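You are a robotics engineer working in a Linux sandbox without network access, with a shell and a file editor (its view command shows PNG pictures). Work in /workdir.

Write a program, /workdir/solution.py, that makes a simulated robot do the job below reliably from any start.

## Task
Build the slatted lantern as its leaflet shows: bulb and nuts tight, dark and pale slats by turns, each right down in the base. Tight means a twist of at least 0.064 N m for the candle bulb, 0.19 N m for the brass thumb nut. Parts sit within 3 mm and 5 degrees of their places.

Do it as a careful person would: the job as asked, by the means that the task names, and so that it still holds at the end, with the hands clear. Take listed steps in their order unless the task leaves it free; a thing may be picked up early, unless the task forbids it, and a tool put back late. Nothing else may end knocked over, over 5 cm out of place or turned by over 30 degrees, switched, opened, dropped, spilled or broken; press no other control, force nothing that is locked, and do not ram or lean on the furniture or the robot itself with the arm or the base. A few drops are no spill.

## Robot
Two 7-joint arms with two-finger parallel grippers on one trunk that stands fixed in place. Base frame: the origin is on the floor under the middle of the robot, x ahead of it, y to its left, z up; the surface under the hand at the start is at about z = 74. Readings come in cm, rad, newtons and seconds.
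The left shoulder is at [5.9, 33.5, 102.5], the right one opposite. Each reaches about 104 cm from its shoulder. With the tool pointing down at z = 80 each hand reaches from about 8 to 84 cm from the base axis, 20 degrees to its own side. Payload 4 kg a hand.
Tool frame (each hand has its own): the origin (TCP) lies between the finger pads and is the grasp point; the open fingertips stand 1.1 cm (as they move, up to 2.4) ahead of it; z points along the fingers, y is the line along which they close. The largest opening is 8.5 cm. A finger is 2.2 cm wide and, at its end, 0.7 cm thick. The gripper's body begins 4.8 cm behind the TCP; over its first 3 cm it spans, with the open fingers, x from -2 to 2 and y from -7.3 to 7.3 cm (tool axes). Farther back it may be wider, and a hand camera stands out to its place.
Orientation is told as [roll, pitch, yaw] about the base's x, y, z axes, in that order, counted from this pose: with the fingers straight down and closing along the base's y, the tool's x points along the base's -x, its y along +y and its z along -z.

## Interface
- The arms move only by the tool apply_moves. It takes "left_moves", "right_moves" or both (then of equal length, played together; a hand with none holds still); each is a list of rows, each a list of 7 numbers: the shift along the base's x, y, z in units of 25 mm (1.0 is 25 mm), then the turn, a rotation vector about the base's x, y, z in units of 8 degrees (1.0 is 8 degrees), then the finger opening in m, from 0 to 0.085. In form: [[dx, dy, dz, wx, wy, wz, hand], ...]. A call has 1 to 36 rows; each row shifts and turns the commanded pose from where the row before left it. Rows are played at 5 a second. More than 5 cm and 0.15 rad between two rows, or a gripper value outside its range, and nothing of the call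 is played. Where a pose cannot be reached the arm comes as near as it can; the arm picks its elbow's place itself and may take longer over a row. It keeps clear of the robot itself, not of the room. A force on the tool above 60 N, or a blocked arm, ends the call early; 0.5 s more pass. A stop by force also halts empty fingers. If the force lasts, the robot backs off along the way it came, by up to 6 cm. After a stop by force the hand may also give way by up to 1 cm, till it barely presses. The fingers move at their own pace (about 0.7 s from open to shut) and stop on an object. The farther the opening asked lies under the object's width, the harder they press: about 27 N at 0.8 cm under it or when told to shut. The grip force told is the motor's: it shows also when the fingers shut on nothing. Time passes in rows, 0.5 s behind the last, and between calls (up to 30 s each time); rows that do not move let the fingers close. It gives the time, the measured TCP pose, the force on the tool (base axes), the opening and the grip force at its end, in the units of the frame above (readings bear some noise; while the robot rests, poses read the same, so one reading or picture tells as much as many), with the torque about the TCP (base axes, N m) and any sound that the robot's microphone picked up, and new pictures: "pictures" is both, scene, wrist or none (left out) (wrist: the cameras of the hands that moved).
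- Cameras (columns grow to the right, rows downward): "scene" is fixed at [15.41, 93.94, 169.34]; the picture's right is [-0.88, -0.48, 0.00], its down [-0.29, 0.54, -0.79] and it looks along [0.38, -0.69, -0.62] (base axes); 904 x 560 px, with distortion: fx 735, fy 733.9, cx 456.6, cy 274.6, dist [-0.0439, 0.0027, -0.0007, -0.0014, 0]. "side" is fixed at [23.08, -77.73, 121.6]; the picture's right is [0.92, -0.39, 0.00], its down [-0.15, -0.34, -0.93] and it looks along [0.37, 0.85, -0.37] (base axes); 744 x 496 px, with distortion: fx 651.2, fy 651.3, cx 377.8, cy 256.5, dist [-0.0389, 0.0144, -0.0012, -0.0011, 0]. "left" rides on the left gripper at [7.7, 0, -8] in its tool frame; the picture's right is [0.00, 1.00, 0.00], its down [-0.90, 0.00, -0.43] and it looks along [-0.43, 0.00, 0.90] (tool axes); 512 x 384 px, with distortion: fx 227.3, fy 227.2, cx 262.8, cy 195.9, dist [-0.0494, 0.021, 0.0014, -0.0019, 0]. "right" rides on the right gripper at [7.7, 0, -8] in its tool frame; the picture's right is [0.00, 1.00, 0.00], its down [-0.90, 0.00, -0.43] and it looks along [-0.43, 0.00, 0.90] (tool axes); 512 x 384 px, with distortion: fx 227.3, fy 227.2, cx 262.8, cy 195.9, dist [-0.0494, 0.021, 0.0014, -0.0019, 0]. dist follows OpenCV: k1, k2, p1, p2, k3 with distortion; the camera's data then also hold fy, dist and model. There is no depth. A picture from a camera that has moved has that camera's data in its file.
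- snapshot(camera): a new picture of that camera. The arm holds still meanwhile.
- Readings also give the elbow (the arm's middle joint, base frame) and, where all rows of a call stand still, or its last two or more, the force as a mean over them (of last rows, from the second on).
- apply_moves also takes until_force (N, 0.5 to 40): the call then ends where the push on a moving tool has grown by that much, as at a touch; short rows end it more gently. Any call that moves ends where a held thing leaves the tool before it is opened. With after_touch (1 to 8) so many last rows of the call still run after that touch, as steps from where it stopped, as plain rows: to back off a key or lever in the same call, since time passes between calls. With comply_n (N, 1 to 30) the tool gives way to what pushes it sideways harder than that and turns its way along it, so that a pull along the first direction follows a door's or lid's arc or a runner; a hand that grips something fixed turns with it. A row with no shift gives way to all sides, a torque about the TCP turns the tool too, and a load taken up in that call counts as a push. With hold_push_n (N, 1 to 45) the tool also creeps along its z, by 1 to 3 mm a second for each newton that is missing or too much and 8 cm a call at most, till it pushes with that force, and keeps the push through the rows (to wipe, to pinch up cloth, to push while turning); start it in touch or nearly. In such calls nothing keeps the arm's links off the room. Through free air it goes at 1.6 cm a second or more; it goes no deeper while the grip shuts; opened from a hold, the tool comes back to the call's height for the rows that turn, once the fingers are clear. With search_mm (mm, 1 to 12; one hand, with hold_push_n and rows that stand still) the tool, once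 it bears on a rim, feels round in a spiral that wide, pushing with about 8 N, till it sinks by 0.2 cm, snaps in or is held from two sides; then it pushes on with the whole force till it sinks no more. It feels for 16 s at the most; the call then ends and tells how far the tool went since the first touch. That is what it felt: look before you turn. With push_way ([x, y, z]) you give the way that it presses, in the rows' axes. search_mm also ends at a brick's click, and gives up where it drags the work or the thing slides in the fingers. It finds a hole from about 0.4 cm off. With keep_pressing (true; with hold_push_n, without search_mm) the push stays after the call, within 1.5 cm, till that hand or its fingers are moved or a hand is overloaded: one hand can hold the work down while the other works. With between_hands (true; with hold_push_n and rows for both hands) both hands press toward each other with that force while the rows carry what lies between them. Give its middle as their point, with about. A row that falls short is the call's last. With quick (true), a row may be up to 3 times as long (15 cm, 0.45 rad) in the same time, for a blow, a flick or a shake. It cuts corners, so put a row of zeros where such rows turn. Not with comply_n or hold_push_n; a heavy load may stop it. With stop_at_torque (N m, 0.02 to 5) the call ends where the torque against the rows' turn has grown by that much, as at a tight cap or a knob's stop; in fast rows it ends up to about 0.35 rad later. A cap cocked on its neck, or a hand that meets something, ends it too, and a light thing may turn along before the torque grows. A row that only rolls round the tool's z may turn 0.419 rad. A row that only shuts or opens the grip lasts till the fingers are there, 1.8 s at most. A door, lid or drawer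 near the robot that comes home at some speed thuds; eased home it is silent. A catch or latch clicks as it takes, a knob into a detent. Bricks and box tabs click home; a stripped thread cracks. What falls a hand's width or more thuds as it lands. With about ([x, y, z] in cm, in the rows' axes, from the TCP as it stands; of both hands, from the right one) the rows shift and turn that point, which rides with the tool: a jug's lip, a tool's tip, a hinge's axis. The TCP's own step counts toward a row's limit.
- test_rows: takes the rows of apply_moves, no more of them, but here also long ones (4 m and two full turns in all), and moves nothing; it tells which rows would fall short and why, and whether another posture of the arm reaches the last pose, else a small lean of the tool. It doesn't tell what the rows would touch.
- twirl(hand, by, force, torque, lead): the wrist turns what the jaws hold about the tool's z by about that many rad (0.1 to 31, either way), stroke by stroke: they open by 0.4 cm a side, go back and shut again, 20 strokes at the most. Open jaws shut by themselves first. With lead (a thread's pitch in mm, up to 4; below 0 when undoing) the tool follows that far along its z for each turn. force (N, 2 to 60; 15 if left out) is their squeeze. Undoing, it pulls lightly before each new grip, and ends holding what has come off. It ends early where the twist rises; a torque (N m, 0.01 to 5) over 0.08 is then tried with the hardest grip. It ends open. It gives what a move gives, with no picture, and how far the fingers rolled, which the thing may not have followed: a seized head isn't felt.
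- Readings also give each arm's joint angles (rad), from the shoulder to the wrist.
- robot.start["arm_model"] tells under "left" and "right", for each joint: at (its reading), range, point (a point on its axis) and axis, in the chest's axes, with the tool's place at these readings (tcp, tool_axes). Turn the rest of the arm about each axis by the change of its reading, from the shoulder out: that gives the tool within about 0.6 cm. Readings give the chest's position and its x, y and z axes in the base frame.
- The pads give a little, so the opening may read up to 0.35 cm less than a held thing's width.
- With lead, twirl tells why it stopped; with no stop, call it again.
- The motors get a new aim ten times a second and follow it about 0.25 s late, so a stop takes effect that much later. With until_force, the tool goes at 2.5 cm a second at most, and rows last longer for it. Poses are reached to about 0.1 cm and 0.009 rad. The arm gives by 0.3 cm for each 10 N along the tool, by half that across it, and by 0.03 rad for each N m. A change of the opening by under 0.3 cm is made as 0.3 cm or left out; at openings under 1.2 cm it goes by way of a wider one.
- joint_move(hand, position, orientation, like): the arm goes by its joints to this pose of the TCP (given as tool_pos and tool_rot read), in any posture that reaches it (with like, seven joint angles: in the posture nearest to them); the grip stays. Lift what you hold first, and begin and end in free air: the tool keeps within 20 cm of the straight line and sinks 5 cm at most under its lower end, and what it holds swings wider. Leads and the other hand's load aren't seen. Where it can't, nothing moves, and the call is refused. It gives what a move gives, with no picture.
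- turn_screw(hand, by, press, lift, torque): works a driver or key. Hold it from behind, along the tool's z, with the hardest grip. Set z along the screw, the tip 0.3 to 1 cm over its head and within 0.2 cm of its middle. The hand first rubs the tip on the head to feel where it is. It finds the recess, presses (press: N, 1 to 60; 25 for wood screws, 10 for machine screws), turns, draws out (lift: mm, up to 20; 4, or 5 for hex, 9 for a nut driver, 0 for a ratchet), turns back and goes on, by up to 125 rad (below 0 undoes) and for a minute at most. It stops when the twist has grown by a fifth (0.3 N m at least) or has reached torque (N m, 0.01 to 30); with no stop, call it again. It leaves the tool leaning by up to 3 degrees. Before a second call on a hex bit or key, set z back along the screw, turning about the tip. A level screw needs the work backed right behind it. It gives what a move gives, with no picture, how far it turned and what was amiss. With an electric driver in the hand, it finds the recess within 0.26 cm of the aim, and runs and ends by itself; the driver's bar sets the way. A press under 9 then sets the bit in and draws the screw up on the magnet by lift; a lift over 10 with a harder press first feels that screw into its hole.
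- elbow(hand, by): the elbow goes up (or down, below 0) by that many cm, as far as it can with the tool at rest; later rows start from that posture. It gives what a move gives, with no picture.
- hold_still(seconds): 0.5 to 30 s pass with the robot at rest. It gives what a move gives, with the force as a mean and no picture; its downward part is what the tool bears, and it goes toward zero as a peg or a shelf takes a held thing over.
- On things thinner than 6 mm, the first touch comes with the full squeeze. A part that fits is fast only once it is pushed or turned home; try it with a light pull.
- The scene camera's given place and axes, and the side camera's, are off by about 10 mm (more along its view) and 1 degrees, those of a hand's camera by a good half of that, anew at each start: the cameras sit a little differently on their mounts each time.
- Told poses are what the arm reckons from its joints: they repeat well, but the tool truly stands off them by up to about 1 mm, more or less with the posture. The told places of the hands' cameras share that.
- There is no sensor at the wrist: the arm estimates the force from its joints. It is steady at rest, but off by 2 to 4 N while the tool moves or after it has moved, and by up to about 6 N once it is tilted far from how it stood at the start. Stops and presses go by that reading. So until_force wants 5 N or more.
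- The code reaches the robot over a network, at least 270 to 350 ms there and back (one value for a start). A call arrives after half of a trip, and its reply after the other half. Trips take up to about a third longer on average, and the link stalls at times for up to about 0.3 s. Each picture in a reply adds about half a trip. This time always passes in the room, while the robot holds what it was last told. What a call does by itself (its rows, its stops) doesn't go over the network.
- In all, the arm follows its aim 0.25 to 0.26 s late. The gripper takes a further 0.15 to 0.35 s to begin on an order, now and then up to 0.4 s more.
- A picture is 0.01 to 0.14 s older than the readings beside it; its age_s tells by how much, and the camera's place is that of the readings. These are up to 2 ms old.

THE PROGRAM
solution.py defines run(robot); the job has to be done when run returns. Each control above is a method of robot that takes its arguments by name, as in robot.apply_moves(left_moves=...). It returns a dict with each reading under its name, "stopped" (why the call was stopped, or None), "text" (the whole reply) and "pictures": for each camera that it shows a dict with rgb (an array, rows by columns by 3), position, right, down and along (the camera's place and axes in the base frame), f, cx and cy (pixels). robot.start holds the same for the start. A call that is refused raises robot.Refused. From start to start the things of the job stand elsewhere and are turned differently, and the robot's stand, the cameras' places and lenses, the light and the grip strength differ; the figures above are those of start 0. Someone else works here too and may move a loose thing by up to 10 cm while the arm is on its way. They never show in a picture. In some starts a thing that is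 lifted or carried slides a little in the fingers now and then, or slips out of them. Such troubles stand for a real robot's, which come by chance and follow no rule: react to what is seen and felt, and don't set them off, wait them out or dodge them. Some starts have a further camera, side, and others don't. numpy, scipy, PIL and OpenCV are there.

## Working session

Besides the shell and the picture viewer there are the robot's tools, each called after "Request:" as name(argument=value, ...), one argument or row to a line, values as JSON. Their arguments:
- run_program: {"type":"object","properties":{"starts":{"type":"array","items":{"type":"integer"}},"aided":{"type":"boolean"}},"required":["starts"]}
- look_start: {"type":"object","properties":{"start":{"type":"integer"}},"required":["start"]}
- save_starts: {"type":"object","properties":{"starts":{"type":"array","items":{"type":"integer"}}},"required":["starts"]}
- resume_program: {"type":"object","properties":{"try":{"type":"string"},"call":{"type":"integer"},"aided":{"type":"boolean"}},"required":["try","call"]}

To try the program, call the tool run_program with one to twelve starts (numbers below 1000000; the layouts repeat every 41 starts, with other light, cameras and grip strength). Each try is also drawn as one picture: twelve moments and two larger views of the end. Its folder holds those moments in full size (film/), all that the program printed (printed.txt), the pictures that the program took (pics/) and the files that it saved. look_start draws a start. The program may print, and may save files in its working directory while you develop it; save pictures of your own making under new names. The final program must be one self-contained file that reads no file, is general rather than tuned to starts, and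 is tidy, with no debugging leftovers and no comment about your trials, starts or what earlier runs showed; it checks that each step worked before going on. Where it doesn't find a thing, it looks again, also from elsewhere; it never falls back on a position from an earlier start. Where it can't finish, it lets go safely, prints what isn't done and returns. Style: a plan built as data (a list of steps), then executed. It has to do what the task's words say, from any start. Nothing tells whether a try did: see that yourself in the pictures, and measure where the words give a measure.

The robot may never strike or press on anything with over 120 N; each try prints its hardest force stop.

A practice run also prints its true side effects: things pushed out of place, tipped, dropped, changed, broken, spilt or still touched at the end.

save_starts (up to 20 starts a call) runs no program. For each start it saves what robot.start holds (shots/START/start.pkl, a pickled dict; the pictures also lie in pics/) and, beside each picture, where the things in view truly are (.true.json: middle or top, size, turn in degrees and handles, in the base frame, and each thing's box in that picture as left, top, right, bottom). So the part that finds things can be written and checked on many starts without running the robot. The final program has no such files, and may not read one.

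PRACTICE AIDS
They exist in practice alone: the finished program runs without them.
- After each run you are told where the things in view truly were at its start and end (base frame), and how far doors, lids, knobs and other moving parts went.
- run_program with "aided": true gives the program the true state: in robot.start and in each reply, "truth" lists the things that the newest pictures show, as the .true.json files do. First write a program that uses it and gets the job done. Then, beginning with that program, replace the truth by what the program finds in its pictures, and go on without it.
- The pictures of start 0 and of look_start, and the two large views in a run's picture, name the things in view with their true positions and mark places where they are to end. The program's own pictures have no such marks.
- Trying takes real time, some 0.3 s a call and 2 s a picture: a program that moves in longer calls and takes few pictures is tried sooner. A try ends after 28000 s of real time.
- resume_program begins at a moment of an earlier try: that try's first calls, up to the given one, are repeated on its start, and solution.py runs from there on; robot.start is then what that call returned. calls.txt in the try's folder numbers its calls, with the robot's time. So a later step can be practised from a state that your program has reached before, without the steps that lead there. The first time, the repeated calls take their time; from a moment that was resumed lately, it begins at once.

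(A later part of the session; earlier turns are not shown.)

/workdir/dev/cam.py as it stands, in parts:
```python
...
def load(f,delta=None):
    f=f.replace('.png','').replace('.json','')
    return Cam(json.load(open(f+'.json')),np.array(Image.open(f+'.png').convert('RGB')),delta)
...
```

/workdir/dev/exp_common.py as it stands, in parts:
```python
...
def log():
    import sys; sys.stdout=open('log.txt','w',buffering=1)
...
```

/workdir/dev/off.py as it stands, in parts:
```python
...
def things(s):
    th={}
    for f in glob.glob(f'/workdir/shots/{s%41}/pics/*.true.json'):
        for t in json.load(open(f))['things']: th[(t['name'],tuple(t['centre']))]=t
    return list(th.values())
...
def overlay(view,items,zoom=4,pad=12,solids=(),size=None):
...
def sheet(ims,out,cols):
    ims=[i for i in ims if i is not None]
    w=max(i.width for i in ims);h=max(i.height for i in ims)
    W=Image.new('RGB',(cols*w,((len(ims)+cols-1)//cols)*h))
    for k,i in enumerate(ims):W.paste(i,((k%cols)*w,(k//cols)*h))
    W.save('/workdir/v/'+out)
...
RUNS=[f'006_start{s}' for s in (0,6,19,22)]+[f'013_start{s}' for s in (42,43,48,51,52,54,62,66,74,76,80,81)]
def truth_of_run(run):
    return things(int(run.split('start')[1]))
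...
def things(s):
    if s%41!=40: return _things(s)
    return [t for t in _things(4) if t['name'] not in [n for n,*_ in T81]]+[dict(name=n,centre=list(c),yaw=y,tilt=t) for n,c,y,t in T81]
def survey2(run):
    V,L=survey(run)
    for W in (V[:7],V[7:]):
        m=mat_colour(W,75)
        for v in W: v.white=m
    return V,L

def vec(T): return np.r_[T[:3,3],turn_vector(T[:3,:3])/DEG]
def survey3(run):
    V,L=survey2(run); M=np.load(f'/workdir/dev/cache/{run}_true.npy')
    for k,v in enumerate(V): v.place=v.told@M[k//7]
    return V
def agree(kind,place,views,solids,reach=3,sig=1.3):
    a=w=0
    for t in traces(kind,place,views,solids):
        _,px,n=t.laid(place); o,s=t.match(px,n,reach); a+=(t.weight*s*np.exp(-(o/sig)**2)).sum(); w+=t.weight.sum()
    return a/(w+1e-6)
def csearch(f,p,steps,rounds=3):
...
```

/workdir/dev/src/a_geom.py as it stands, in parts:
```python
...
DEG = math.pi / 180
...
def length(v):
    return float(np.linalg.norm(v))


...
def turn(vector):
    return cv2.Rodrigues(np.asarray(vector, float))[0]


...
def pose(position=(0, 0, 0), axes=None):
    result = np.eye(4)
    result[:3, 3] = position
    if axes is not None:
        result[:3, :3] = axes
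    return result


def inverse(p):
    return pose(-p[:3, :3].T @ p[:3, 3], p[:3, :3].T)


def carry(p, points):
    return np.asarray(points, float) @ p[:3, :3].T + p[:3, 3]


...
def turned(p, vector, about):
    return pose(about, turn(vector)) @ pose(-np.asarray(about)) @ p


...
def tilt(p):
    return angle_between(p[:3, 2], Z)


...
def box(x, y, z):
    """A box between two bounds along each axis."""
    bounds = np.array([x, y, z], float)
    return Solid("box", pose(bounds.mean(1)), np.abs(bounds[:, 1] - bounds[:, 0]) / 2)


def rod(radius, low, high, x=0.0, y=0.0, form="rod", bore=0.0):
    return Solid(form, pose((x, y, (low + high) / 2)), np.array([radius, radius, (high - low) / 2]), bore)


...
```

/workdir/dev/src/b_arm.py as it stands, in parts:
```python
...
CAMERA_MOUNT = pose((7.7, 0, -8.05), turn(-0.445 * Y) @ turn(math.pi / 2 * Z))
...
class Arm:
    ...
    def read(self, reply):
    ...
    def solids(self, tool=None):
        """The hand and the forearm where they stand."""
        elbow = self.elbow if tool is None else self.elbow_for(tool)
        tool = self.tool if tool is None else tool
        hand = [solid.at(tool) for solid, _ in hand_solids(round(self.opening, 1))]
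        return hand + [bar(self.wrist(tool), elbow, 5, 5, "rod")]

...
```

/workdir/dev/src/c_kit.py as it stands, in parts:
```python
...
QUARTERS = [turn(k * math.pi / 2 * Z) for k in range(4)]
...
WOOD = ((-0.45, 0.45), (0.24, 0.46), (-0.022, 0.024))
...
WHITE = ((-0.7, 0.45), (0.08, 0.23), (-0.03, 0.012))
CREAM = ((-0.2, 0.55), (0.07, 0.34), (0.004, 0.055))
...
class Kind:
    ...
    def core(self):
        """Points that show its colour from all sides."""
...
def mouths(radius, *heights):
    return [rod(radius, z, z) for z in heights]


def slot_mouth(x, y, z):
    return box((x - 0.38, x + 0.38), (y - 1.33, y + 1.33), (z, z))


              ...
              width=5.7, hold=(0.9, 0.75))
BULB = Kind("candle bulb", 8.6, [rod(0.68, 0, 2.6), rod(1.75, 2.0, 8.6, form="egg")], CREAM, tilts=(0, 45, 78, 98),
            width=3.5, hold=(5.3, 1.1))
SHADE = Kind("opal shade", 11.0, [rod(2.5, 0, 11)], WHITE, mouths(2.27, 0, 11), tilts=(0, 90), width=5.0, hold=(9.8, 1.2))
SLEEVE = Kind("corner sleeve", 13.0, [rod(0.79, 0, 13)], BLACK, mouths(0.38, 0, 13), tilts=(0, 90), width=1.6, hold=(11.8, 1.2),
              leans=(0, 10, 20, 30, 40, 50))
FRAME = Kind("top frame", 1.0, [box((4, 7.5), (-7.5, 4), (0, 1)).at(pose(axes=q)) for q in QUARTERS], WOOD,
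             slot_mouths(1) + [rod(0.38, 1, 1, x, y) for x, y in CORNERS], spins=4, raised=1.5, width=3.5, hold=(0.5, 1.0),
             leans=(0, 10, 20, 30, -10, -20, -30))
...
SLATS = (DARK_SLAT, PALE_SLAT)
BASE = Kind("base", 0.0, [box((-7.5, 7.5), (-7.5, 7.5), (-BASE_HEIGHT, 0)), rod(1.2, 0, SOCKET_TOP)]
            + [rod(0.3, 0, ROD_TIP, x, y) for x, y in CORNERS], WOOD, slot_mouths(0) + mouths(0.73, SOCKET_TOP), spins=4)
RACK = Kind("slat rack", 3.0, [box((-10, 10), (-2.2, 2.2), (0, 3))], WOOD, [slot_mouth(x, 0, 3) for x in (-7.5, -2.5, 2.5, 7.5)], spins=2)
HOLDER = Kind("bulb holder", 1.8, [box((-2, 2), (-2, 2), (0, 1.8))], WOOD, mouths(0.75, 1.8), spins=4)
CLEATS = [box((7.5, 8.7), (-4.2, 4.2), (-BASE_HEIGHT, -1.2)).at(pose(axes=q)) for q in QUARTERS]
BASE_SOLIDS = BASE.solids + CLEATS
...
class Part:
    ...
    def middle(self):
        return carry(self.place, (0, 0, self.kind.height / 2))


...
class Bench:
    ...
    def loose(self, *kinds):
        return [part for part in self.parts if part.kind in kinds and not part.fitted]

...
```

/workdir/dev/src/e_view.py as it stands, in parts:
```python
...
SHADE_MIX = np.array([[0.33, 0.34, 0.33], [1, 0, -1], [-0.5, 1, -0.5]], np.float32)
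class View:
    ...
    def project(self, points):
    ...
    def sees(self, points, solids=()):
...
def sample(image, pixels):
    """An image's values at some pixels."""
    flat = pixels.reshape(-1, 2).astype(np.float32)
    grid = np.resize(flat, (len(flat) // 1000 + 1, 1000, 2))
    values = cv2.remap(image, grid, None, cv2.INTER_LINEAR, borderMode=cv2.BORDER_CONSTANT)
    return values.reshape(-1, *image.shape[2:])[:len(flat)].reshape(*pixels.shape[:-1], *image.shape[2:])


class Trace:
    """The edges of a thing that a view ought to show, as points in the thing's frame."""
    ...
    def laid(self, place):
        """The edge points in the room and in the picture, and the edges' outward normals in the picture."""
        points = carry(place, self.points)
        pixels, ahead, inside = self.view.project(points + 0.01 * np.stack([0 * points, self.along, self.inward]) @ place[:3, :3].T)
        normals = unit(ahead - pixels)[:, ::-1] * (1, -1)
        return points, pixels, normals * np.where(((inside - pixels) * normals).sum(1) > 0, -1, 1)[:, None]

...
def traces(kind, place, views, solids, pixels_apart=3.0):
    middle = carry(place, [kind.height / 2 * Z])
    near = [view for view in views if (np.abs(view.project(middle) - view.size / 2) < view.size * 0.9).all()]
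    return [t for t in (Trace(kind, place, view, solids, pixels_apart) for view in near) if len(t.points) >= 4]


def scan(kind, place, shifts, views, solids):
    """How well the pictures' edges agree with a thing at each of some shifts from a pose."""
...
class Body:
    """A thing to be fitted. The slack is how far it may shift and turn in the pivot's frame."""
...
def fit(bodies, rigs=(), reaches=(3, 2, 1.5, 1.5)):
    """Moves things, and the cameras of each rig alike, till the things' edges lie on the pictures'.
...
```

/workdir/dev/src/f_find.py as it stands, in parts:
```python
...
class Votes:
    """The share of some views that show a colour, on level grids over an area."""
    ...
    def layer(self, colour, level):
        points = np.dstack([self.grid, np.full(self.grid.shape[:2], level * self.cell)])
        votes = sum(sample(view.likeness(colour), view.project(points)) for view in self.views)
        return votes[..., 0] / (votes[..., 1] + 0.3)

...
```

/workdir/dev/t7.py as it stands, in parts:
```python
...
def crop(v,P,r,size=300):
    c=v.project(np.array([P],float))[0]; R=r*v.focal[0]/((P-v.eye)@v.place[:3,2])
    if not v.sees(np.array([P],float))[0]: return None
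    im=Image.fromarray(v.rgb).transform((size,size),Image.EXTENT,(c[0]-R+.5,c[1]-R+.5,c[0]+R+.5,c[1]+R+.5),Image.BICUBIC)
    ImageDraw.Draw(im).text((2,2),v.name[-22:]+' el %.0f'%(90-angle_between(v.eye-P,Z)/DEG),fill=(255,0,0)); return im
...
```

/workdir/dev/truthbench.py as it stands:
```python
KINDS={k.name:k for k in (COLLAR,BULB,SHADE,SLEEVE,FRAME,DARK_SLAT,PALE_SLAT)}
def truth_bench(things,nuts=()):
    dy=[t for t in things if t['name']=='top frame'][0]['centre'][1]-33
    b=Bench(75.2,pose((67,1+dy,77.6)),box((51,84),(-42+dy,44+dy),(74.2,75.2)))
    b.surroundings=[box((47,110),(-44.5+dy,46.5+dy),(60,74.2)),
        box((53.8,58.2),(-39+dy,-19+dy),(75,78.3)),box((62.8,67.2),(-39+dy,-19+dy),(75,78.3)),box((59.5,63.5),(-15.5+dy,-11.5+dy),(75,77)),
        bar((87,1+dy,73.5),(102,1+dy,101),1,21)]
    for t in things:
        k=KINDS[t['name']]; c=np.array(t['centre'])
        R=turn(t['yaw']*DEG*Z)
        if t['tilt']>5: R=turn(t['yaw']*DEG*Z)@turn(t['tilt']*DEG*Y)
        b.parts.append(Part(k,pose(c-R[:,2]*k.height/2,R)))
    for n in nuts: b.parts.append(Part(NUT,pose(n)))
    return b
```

View /workdir/v/a.png

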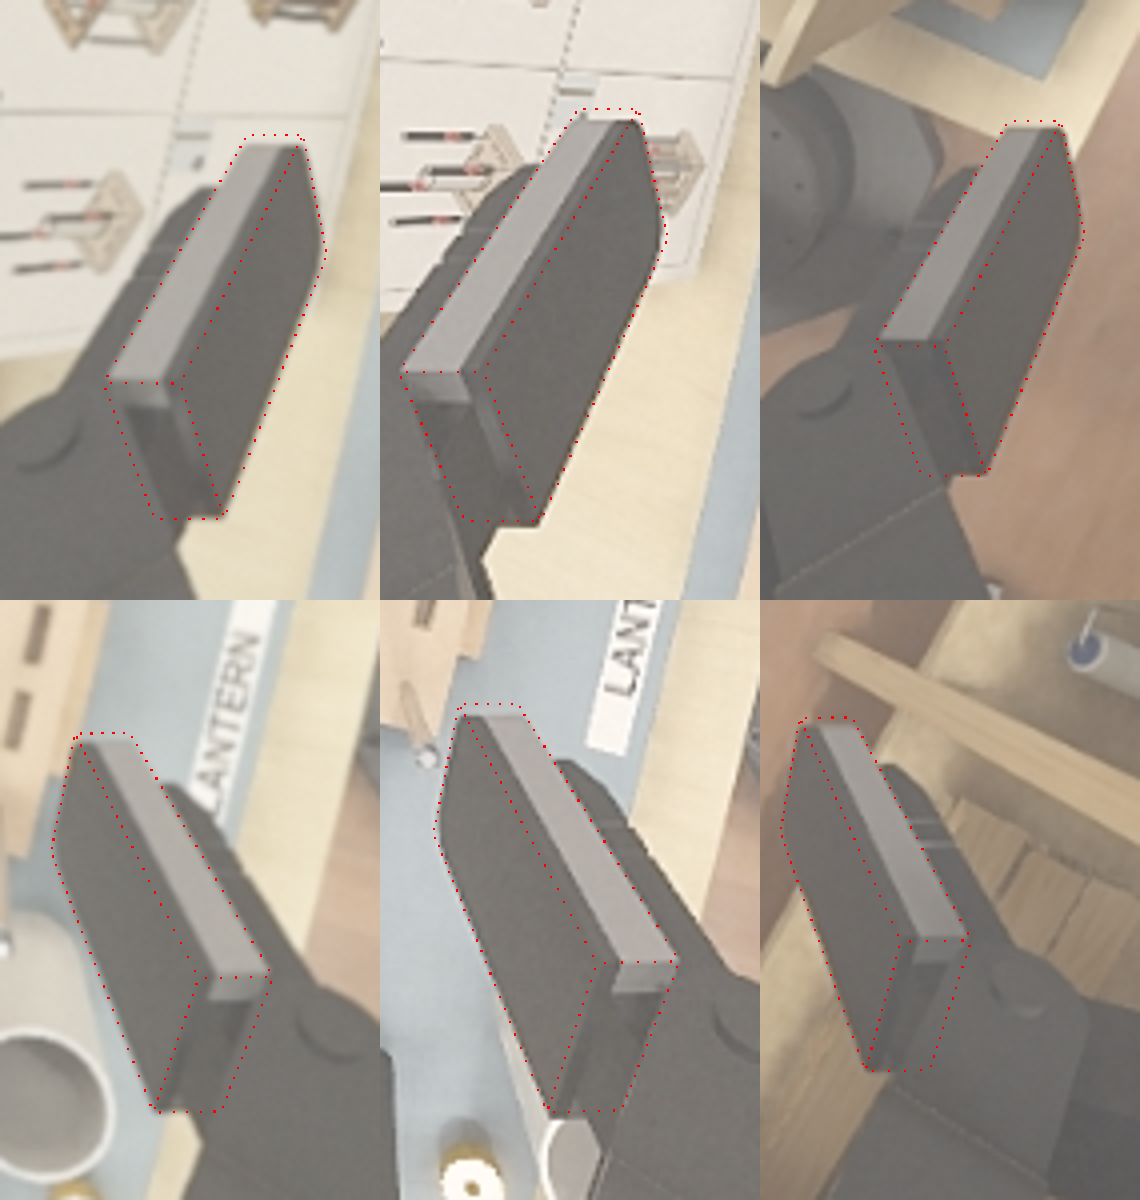

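```bash
cd /workdir/dev; export OMP_NUM_THREADS=1 OPENBLAS_NUM_THREADS=1; cat > t18.py <<'E'
from off import *
S=[(survey3(run),truth_bench(truth_of_run(run))) for run in RUNS]
def kind(p):
    return Kind('pads',0,[b for s in (-1,1) for b in (box((-p['hx'],p['hx']),(s*p['yi'],s*(p['yi']+.15)),(p['zb'],p['zt'])),box((0,p['hx']),(s*p['ym'],s*p['yo']),(p['zb'],p['zt2'])))],WOOD)
import copy
def bare(v):
    w=copy.copy(v); w.screens=[]; return w
p=dict(hx=1.06,yi=4.22,ym=4.43,yo=4.94,zb=-2.72,zt=0.92,zt2=0.8)
for it in range(2):
    k=kind(p); M=[]
    for V,tb in S:
        B=[bare(v) for v in V]; ps=[q for q in tb.parts if q.kind in (FRAME,SLEEVE)]
        bodies=[Body(BASE,tb.lantern,V,[s for q in tb.parts for s in q.solids()],(.05,.05,.05,.001,.001,.001))]+[Body(q.kind,q.place,V,tb.things(q),(.05,.05,.05,.002,.002,.003)) for q in ps]
        bodies+=[Body(k,v.told@inverse(CAMERA_MOUNT),[v],[]) for v in B]
        m=fit(bodies,[(V[:7]+B[:7],(.5,.5,.5,.01,.01,.01)),(V[7:]+B[7:],(.5,.5,.5,.01,.01,.01))]); M+=[vec(x) for x in m]
    M=np.array(M); print(M.mean(0),M.std(0),np.array([b.agreement for b in bodies[:9]]))
    W=[bare(V[k]) for V,_ in S for k in (1,4,8,11)]
    def f(p):
        k=kind(p); return np.mean([agree(k,v.told@inverse(CAMERA_MOUNT),[v],[],3,1) for v in W])
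    p=csearch(f,p,dict(hx=.04,yi=.03,ym=.03,yo=.03,zb=.04,zt=.05,zt2=.05),2)
k=kind(p)
T=np.array([vec(inverse(V[k].told)@V[k].place) for V,_ in S for k in (0,7)]); print('mount errors',T.mean(0),T.std(0))
ims=[]
for v in (W[21],W[33],W[55]):
    tool=v.told@inverse(CAMERA_MOUNT)
    t=Trace(k,tool,v,[]); P=t.laid(tool)[1]
    for x0 in (105,325):
        im=Image.fromarray(v.rgb).crop((x0,215,x0+95,365)).point(lambda p:255*(p/255)**.6).resize((285,450),Image.BICUBIC); d=ImageDraw.Draw(im)
        for p in (P-(x0,215)+.5)*3: d.rectangle([p[0]-.6,p[1]-.6,p[0]+.6,p[1]+.6],fill=(255,0,0))
        ims.append(im)
sheet(ims,'a.png',6)
for run in RUNS:
    out=''
    for fingers in (0,1):
        V,L=survey2(run); tb=truth_bench(truth_of_run(run)); B=[bare(v) for v in V]; ps=[q for q in tb.parts if q.kind in (FRAME,SLEEVE)]
        bodies=[Body(BASE,tb.lantern,V,[s for q in tb.parts for s in q.solids()],(.5,.5,.5,.001,.001,.01))]+[Body(q.kind,q.place,V,tb.things(q),(.5,.5,.5,.002,.002,.01)) for q in ps]
        bodies+=[Body(k,v.told@inverse(CAMERA_MOUNT),[v],[]) for v in B if fingers]
        for r in ((8,5,3,2),(3,2,1.5)): fit(bodies,[(V[:7]+B[:7],(.5,.5,.5,.01,.01,.01)),(V[7:]+B[7:],(.5,.5,.5,.01,.01,.01))],r if fingers else (3,2,1.5))
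        out+=f' | {bodies[0].place[:3,3]-tb.lantern[:3,3]} {bodies[1].place[:3,3]-ps[0].place[:3,3]} {bodies[0].agreement:.2f} {bodies[-1].agreement:.2f}'
    print(run,out)
E
time python t18.py
```

```text
[-0.05  0.03  0.04  0.04  0.05  0.01] [0.06 0.09 0.08 0.11 0.06 0.06] [0.71 0.67 0.8  0.74 0.61 0.66 0.47 0.5  0.51]
{'hx': 1.06, 'yi': 4.25, 'ym': 4.43, 'yo': 4.91, 'zb': -2.72, 'zt': 1.02, 'zt2': 0.7} 0.636
{'hx': 1.08, 'yi': 4.25, 'ym': 4.415, 'yo': 4.91, 'zb': -2.7, 'zt': 0.995, 'zt2': 0.675} 0.675
[-0.01 -0.01  0.   -0.01  0.01 -0.  ] [0.02 0.02 0.03 0.03 0.02 0.01] [0.71 0.66 0.8  0.74 0.59 0.65 0.65 0.67 0.68]
{'hx': 1.08, 'yi': 4.25, 'ym': 4.415, 'yo': 4.91, 'zb': -2.7, 'zt': 0.995, 'zt2': 0.675} 0.713
{'hx': 1.08, 'yi': 4.25, 'ym': 4.415, 'yo': 4.91, 'zb': -2.7, 'zt': 0.995, 'zt2': 0.7} 0.714
mount errors [-0.04  0.04  0.06  0.09  0.11 -0.  ] [0.29 0.27 0.69 0.32 0.38 0.36]
006_start0  | [ 0.03  0.06 -0.01] [0.03 0.07 0.04] 0.79 0.72 | [ 0.04  0.05 -0.07] [ 0.05  0.07 -0.01] 0.79 0.73
006_start6  | [ 0.1  -0.04 -0.1 ] [ 0.1   0.03 -0.06] 0.76 0.77 | [ 0.1  -0.05 -0.12] [ 0.11  0.03 -0.08] 0.76 0.68
006_start19  | [-0.05  0.04  0.12] [-0.05  0.04  0.18] 0.73 0.69 | [-0.03  0.03 -0.01] [-0.03  0.03  0.07] 0.72 0.66
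006_start22  | [ 0.   -0.04 -0.04] [-0.03 -0.03  0.01] 0.78 0.80 | [ 0.01 -0.04 -0.05] [-0.02 -0.03 -0.  ] 0.78 0.59
013_start42  | [ 0.07 -0.15  0.1 ] [ 0.09 -0.14  0.11] 0.79 0.76 | [ 0.09 -0.16  0.03] [ 0.11 -0.14  0.03] 0.78 0.66
013_start43  | [-0.06 -0.07  0.06] [ 0.   -0.06  0.06] 0.80 0.76 | [-0.04 -0.08 -0.03] [ 0.02 -0.07 -0.01] 0.80 0.75
013_start48  | [ 0.02 -0.08 -0.07] [ 0.1  -0.05 -0.03] 0.73 0.72 | [ 0.03 -0.09 -0.09] [ 0.09 -0.05 -0.01] 0.73 0.71
013_start51  | [ 0.07 -0.12 -0.08] [ 0.05 -0.07  0.02] 0.76 0.69 | [ 0.08 -0.13 -0.13] [ 0.06 -0.07 -0.02] 0.76 0.64
013_start52  | [ 0.07 -0.02  0.  ] [0.07 0.   0.06] 0.82 0.78 | [ 0.1  -0.04 -0.13] [ 0.1   0.   -0.06] 0.80 0.56
013_start54  | [ 0.01  0.07 -0.1 ] [-0.    0.11 -0.03] 0.75 0.72 | [ 0.01  0.06 -0.1 ] [-0.    0.11 -0.04] 0.74 0.62
013_start62  | [ 0.02  0.15 -0.01] [-0.02  0.16  0.06] 0.80 0.79 | [ 0.02  0.15 -0.03] [-0.01  0.16  0.04] 0.79 0.70
013_start66  | [0.07 0.1  0.01] [0.03 0.13 0.1 ] 0.76 0.73 | [ 0.09  0.1  -0.07] [0.05 0.12 0.02] 0.76 0.68
013_start74  | [ 0.12 -0.1  -0.07] [ 0.12 -0.06 -0.01] 0.80 0.80 | [ 0.12 -0.11 -0.09] [ 0.12 -0.06 -0.02] 0.80 0.65
013_start76  | [ 0.02  0.01 -0.01] [ 0.02 -0.02  0.09] 0.81 0.83 | [0.02 0.01 0.  ] [ 0.02 -0.02  0.12] 0.80 0.70
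013_start80  | [-0.07  0.11  0.02] [-0.08  0.09  0.1 ] 0.78 0.79 | [-0.06  0.11 -0.03] [-0.07  0.09  0.06] 0.78 0.68
013_start81  | [-0.07 -0.1   0.31] [ 0.08 -0.22  0.33] 0.73 0.69 | [-0.03 -0.12  0.15] [ 0.12 -0.23  0.17] 0.71 0.74
real	2m3.956s
user	2m1.372s
sys	0m1.403s
```

View /workdir/v/a.png

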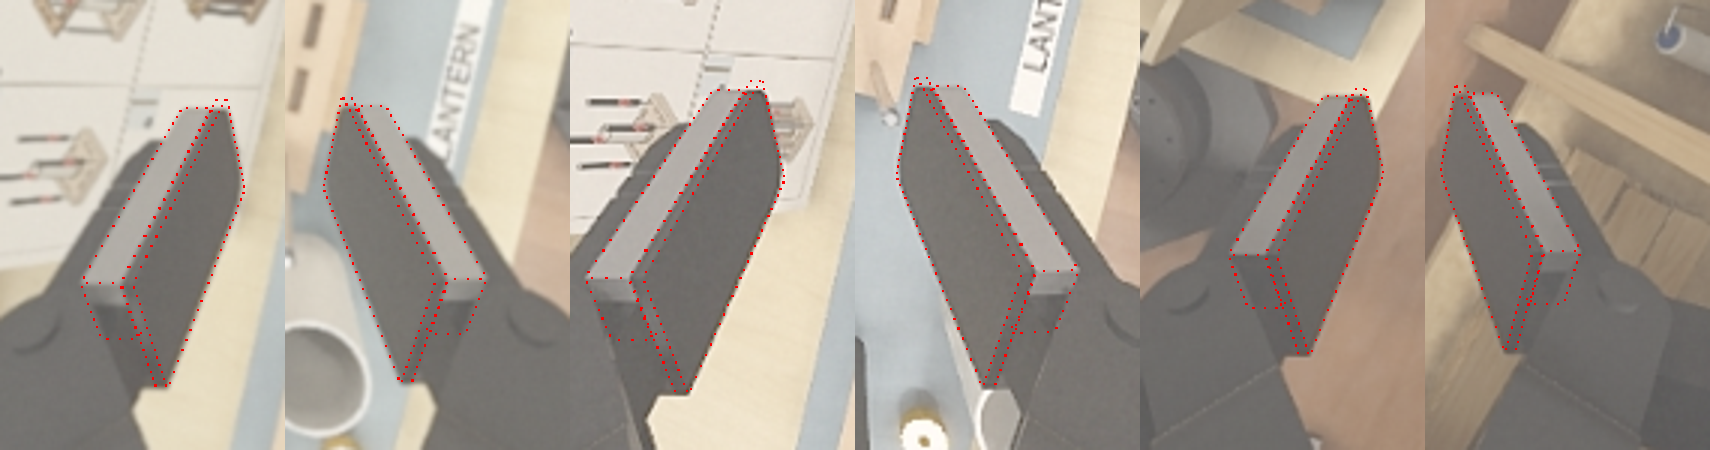

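```bash
cd /workdir/dev; export OMP_NUM_THREADS=1 OPENBLAS_NUM_THREADS=1; cat > t19.py <<'E'
from off import *
ims=[]
for run in ('013_start42','013_start43','013_start52','013_start76'):
    V=survey3(run); tb=truth_bench(truth_of_run(run)); p=[q for q in tb.parts if q.kind is BULB][0]
    print([t for t in truth_of_run(run) if t['name']=='candle bulb'])
    best=None
    for pl in (p.place,pose(p.middle(),p.place[:3,:3]@turn(math.pi*X))@pose((0,0,-4.3)),turned(p.place,math.pi*Z,p.middle())):
        b=Body(BULB,pl,V,tb.things(p),(.3,.3,.3,.05,.05,.05)); fit([b]); print(run,b.agreement,b.place[:3,3]-pl[:3,3])
        if best is None or b.agreement>best.agreement: best=b
    T=sorted(traces(BULB,best.place,V,tb.things(p)),key=lambda t:-t.weight.sum()/t.whole/length(t.view.eye-p.middle()))
    for t in T[:4]: ims.append(overlay(t.view,[(BULB,best.place)],size=380,pad=8))
sheet(ims,'a.png',4)
E
time python t19.py
```

```text
[{'name': 'candle bulb', 'centre': [64.4, -17.2, 77.0], 'size': [3.5, 3.5, 8.6], 'yaw': 17.0, 'tilt': 98, 'foot_top_z': [74.6, 79.3], 'box': [36, 205, 74, 239]}]
013_start42 0.5537713880113585 [-0.12 -0.1  -0.07]
013_start42 0.27553949269539346 [-0.04 -0.18 -0.25]
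013_start42 0.256485783353739 [-0.14  0.03  0.15]
[{'name': 'candle bulb', 'centre': [65.7, -10.8, 77.0], 'size': [3.5, 3.5, 8.6], 'yaw': 173.0, 'tilt': 98, 'foot_top_z': [74.4, 79.6], 'box': [71, 211, 107, 243]}]
013_start43 0.19838221105819756 [ 0.04  0.21 -0.06]
013_start43 0.22514397299854802 [-0.04  0.09 -0.09]
013_start43 0.22505848218131394 [ 0.13  0.09 -0.05]
[{'name': 'candle bulb', 'centre': [63.0, -16.8, 79.5], 'size': [3.5, 3.5, 8.6], 'yaw': 41.0, 'tilt': 0, 'foot_top_z': [75.2, 83.7], 'box': [-4, 220, 42, 255]}]
013_start52 0.7618983871026453 [-0.    0.08 -0.18]
013_start52 0.34073270481505114 [-0.14  0.3   0.36]
013_start52 0.7659846553798324 [-0.01  0.08 -0.18]
[{'name': 'candle bulb', 'centre': [60.7, -7.4, 77.0], 'size': [3.5, 3.5, 8.6], 'yaw': 178.0, 'tilt': 98, 'foot_top_z': [74.6, 79.3], 'box': [65, 194, 87, 234]}]
013_start76 0.5558362253679537 [ 0.21 -0.16  0.02]
013_start76 0.31763799446786156 [ 0.03 -0.07  0.02]
013_start76 0.2965746650343395 [-0.07 -0.04  0.13]
real	0m2.704s
user	0m2.624s
sys	0m0.076s
```

View /workdir/v/a.png

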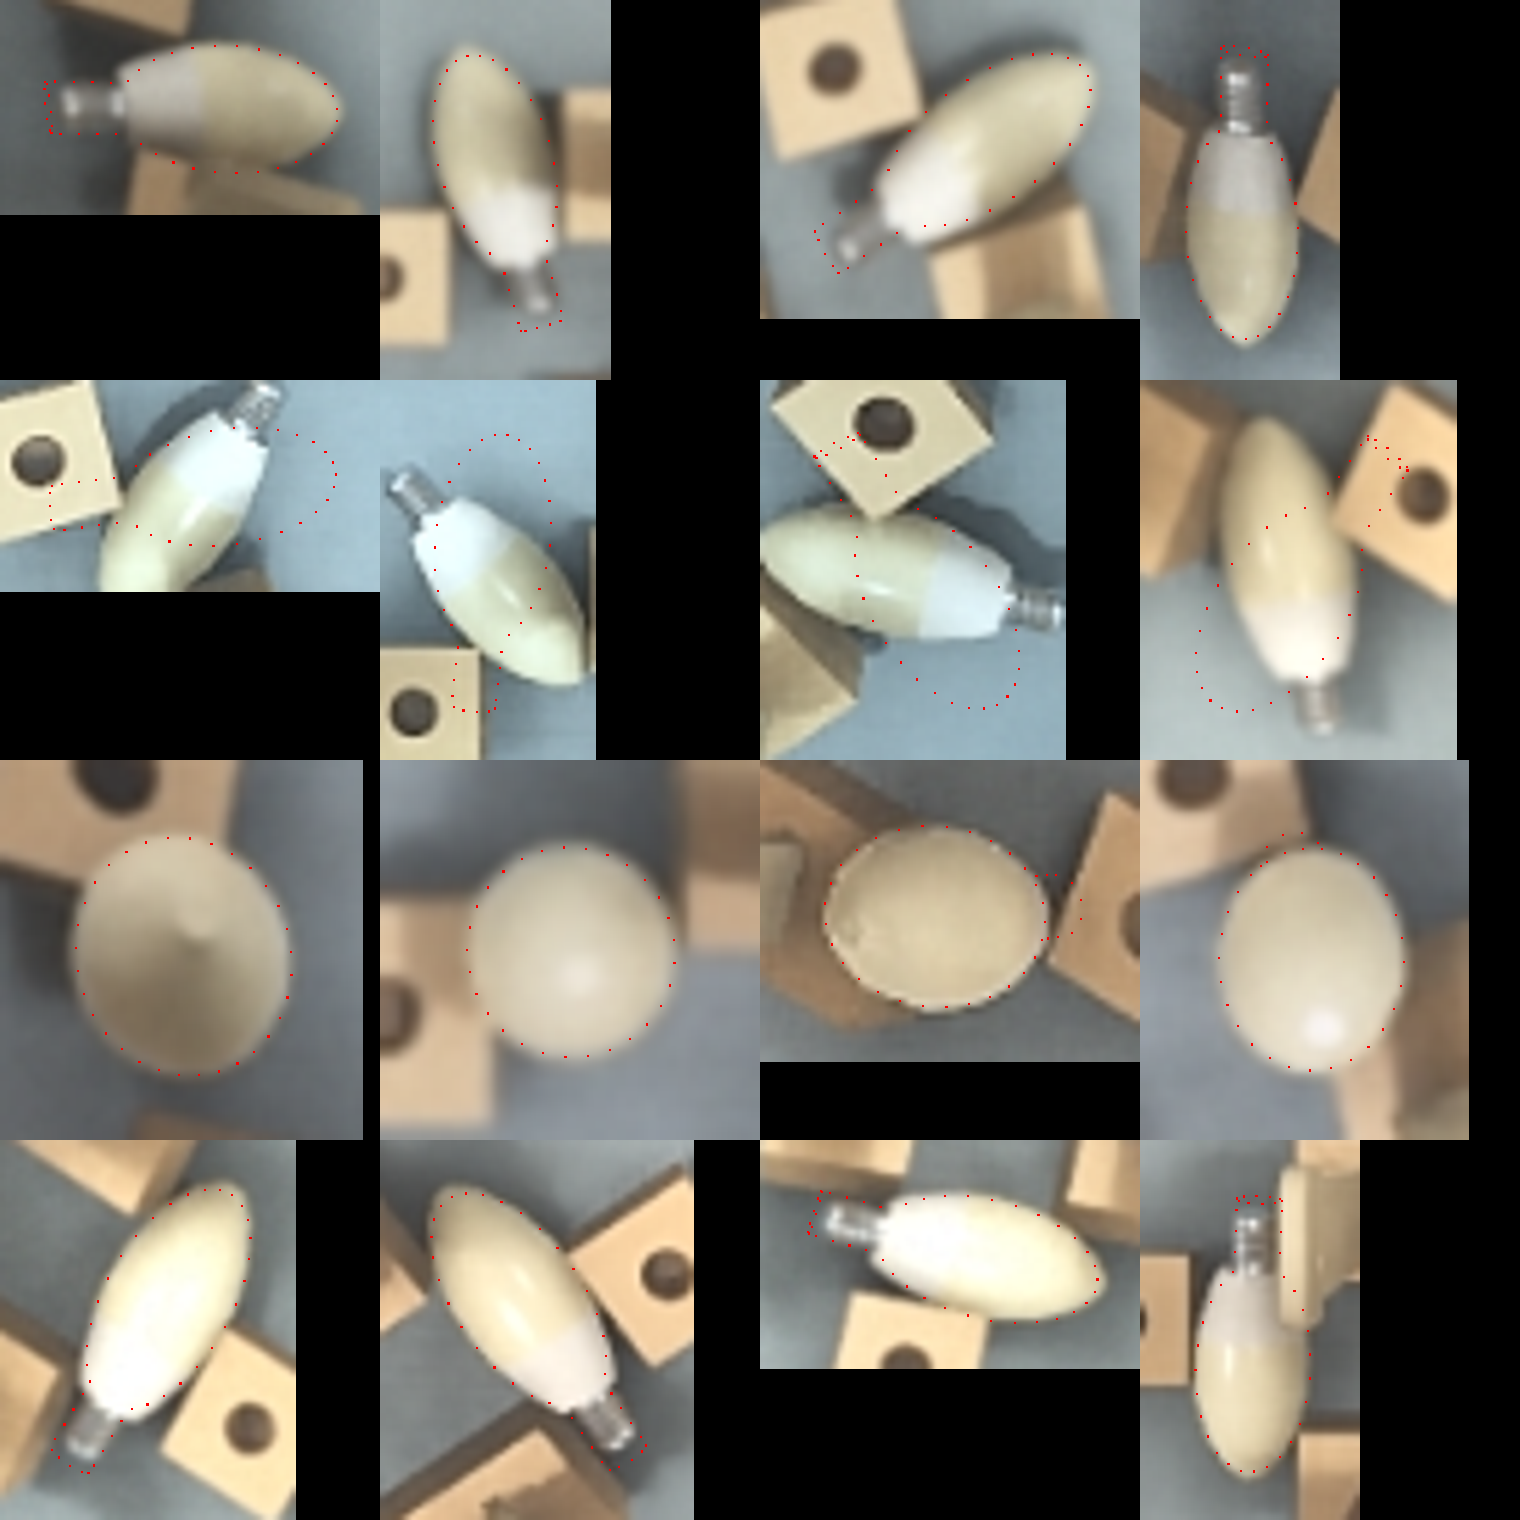

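```bash
cd /workdir/dev; export OMP_NUM_THREADS=1 OPENBLAS_NUM_THREADS=1; cat > t19.py <<'E'
from off import *
S=[]
def kind(p): return Kind('b',8.6,[rod(p['rc'],p['c0'],p['n0']),rod(p['rn'],p['n0'],p['n0']+.4),rod(p['r'],p['e0'],p['e1'],form='egg')],CREAM)
p=dict(rc=.65,c0=.1,n0=1.9,rn=1.1,r=1.72,e0=1.4,e1=8.6)
TR={}
for run in RUNS:
    V=survey3(run); tb=truth_bench(truth_of_run(run)); q=[q for q in tb.parts if q.kind is BULB][0]
    best=None; k=kind(p); sol=tb.things(q)
    for y in range(0,360,10) if tilt(q.place)>.1 else [0]:
        pl=turned(q.place,y*DEG*Z,q.middle()); a=scan(k,pl,np.zeros((1,3)),V,sol)[0]
        if best is None or a>best[0]: best=a,pl
    b=Body(k,best[1],V,sol,(.02,.02,.02,.02,.02,.1)); fit([b]); print(run,'%.2f'%b.agreement,b.place[:3,2],q.middle()); S.append((V,b.place,sol)); TR[run]=b.place
pickle.dump(TR,open('cache/bulbs.pkl','wb'))
p=csearch(lambda p:np.mean([agree(kind(p),pl,V,sol,2,.9) for V,pl,sol in S[::1] if pl[2,2]<.9 or 1]),p,dict(rc=.05,c0=.1,n0=.1,rn=.08,r=.04,e0=.15,e1=.1),2)
E
cat > t20.py <<'E'
from off import *
S=[(survey3(run),truth_bench(truth_of_run(run))) for run in RUNS[:15:2]]
for V,tb in S: tb.surroundings=[]
def rack(p): return Kind('r',3,[box((-p['l'],p['l']),(-p['w'],p['w']),(0,p['h']))],WOOD)
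def racks(tb): return [pose((x,tb.lantern[1,3]-30,75.2),QUARTERS[1]) for x in (56,65)]
csearch(lambda p:np.mean([agree(rack(p),pl,V,tb.things(),3,1.2) for V,tb in S for pl in racks(tb)]),dict(l=10,w=2.2,h=3),dict(l=.2,w=.2,h=.2))
def shade(p): return Kind('s',11,[rod(p['r'],0,p['h'])],WHITE,mouths(p['m'],0,p['h']))
csearch(lambda p:np.mean([agree(shade(p),q.place,V,tb.things(q),2,.9) for V,tb in S for q in tb.loose(SHADE)]),dict(r=2.5,h=11,m=2.27),dict(r=.04,h=.08,m=.04),2)
print([t for t in truth_of_run(RUNS[0]) if 'slat' in t['name']][:2])
ims=[]
V,tb=S[3]
for v in V[7:]: ims.append(overlay(v,[(RACK,pl) for pl in racks(tb)]+[(q.kind,q.place) for q in tb.loose(*SLATS)],size=500,pad=8,solids=tb.things()))
sheet(ims[:6],'a.png',3)
E
python t19.py & python t20.py > o2.txt; wait; cat o2.txt
```

```text
006_start0 0.62 [ 0.99 -0.07 -0.14] [ 61.2 -17.3  77. ]
006_start6 0.57 [0.01 0.   1.  ] [ 61.5 -13.5  79.8]
006_start19 0.66 [-0.03  0.72  0.69] [59.7 -8.1 78.4]
006_start22 0.59 [-0.99  0.01  0.12] [52.4 -1.4 76.9]
013_start42 0.49 [ 0.96  0.25 -0.13] [ 64.4 -17.2  77. ]
013_start43 0.64 [-0.75 -0.65 -0.13] [ 65.7 -10.8  77. ]
013_start48 0.59 [-0.99 -0.05 -0.14] [59.2 -9.4 77. ]
013_start51 0.49 [ 0.01 -0.01  1.  ] [ 61.5 -23.5  79.8]
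013_start52 0.78 [0. 0. 1.] [ 63.  -16.8  79.5]
013_start54 0.65 [0.01 0.   1.  ] [61.5 -3.5 79.8]
013_start62 0.63 [0.01 0.03 1.  ] [ 61.5 -18.5  79.8]
013_start66 0.64 [0.01 0.02 1.  ] [ 61.4 -22.   79.5]
013_start74 0.46 [-0.98 -0.12 -0.15] [ 60.7 -27.2  77. ]
013_start76 0.64 [-0.99  0.05 -0.14] [60.7 -7.4 77. ]
013_start80 0.65 [-0.96  0.23 -0.14] [ 58.8 -27.   77. ]
013_start81 0.64 [ 0.32  0.93 -0.15] [ 65.7 -14.3  77. ]
{'rc': 0.55, 'c0': 0.3, 'n0': 2.0, 'rn': 0.86, 'r': 1.72, 'e0': 1.4, 'e1': 8.6} 0.639
{'rc': 0.575, 'c0': 0.25, 'n0': 2.05, 'rn': 0.86, 'r': 1.72, 'e0': 1.4, 'e1': 8.55} 0.642
{'l': 10.0, 'w': 2.2, 'h': 3.2} 0.691
{'l': 10.0, 'w': 2.2, 'h': 3.2} 0.691
{'l': 9.95, 'w': 2.2, 'h': 3.25} 0.694
{'r': 2.5, 'h': 11.08, 'm': 2.23} 0.71
{'r': 2.52, 'h': 11.04, 'm': 2.21} 0.719
[{'name': 'dark slat', 'centre': [56.0, -21.3, 84.4], 'size': [3.2, 0.5, 17.7], 'yaw': 0.0, 'tilt': 1, 'foot_top_z': [75.6, 93.3]}, {'name': 'pale slat', 'centre': [65.0, -26.3, 84.4], 'size': [3.2, 0.5, 17.7], 'yaw': 0.0, 'tilt': 1, 'foot_top_z': [75.6, 93.3]}]
```

View /workdir/v/a.png

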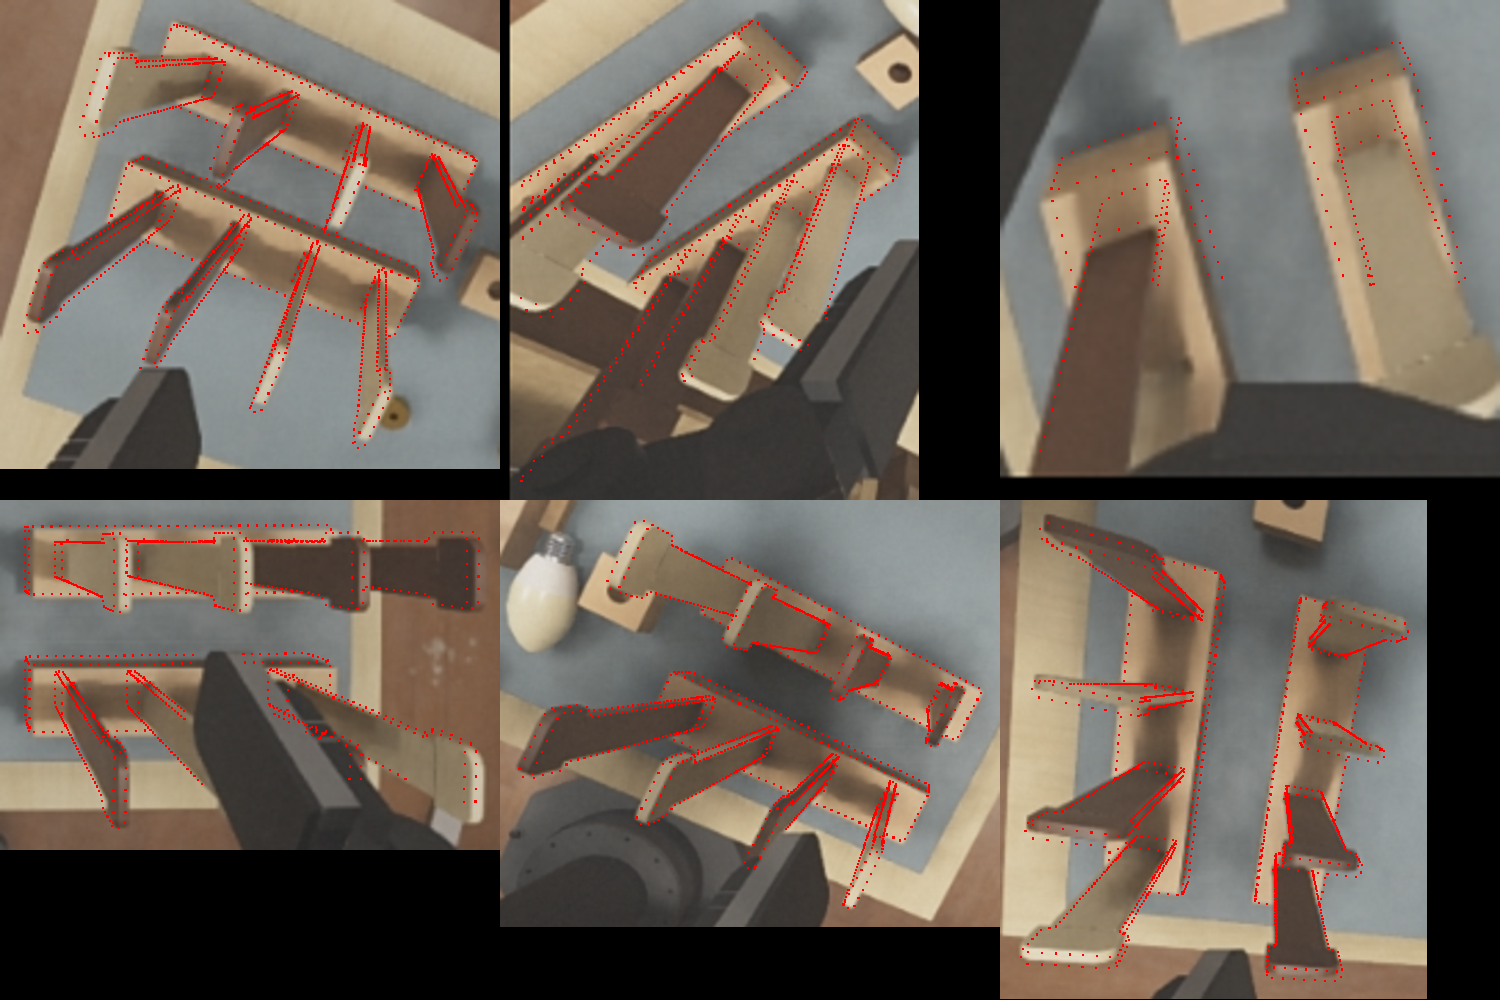

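```bash
cd /workdir/dev; export OMP_NUM_THREADS=1 OPENBLAS_NUM_THREADS=1
python - <<'E'
import re
s=open('src/c_kit.py').read()
s=s.replace('[rod(0.68, 0, 2.6), rod(1.75, 2.0, 8.6, form="egg")]','[rod(0.62, 0.1, 2.2), rod(1.72, 1.4, 8.6, form="egg")]')
s=s.replace('mouths(2.27, 0, 11)','mouths(2.22, 0, 11)')
s=s.replace('RACK = Kind("slat rack", 3.0, [box((-10, 10), (-2.2, 2.2), (0, 3))], WOOD, [slot_mouth(x, 0, 3) for x in (-7.5, -2.5, 2.5, 7.5)], spins=2)',
 'RACK = Kind("slat rack", 3.25, [box((-10, 10), (-2.2, 2.2), (0, 3.25))], WOOD, spins=2)\nRACK_SLOTS = [pose((x, 0, 0.4), QUARTERS[1]) for x in (-7.5, -2.5, 2.5, 7.5)]')
s=s.replace('CLEATS =','FINGERS = Kind("open fingers", 0.0, [solid for s in (-1, 1) for solid in (\n    box((-1.08, 0.85), (s * 4.25, s * 4.4), (-2.7, 1.0)), box((0, 1.08), (s * 4.415, s * 4.91), (-2.7, 0.7)))], WOOD)\nCLEATS =')
open('src/c_kit.py','w').write(s)
E
cat > t21.py <<'E'
from off import *
TR=pickle.load(open('cache/bulbs.pkl','rb'))
rows=[]
for run in ('013_start42','013_start51','013_start43','013_start76'):
    V=survey3(run); tb=truth_bench(truth_of_run(run)); votes=Votes(V)
    g=lambda a:Image.fromarray((np.clip(a,0,1)*255).astype(np.uint8)).resize((a.shape[1]*5//4,a.shape[0]*5//4))
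    rows+= [g(votes.layer(WHITE,int(z/.4))) for z in (77,84)]+[g(votes.layer(CREAM,int(z/.4))) for z in (77,80)]
    for k,pl in ((SHADE,tb.loose(SHADE)[0].place),(BULB,TR[run])):
        P=carry(pl,k.core()); C=[]
        for v in V:
            s=v.sees(P,tb.things(*tb.loose(k)))
            if s.any(): C.append(np.log((sample(v.rgb,v.project(P))[s]+8.)/(v.white+8))@SHADE_MIX.T)
        C=np.vstack(C); print(run,k.name,np.percentile(C,[5,25,50,75,95],axis=0).T.round(3).tolist())
sheet(rows,'a.png',4)
E
python t21.py
```

```text
013_start42 opal shade [[-1.048, -0.627, -0.187, 0.122, 0.164], [0.071, 0.137, 0.163, 0.177, 0.197], [-0.025, -0.015, -0.012, -0.007, -0.001]]
013_start42 candle bulb [[-0.0, 0.119, 0.183, 0.241, 0.344], [0.127, 0.164, 0.237, 0.27, 0.311], [-0.024, -0.013, 0.021, 0.027, 0.032]]
013_start51 opal shade [[-1.027, -0.68, -0.002, 0.063, 0.152], [0.087, 0.121, 0.171, 0.186, 0.197], [-0.037, -0.014, -0.011, -0.006, 0.0]]
013_start51 candle bulb [[-0.211, -0.125, 0.089, 0.242, 0.318], [0.212, 0.268, 0.287, 0.344, 0.386], [0.021, 0.029, 0.032, 0.037, 0.04]]
013_start43 opal shade [[-1.024, -0.639, -0.039, 0.078, 0.138], [0.093, 0.118, 0.17, 0.193, 0.215], [-0.024, -0.015, -0.01, -0.007, -0.002]]
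013_start43 candle bulb [[-0.159, 0.123, 0.205, 0.254, 0.304], [0.11, 0.161, 0.242, 0.279, 0.32], [-0.023, -0.012, 0.017, 0.027, 0.036]]
013_start76 opal shade [[-1.017, -0.884, -0.447, 0.014, 0.14], [0.065, 0.104, 0.136, 0.161, 0.191], [-0.032, -0.02, -0.011, -0.006, -0.002]]
013_start76 candle bulb [[0.029, 0.239, 0.28, 0.329, 0.387], [0.061, 0.139, 0.187, 0.256, 0.294], [-0.026, -0.012, 0.017, 0.033, 0.041]]
```

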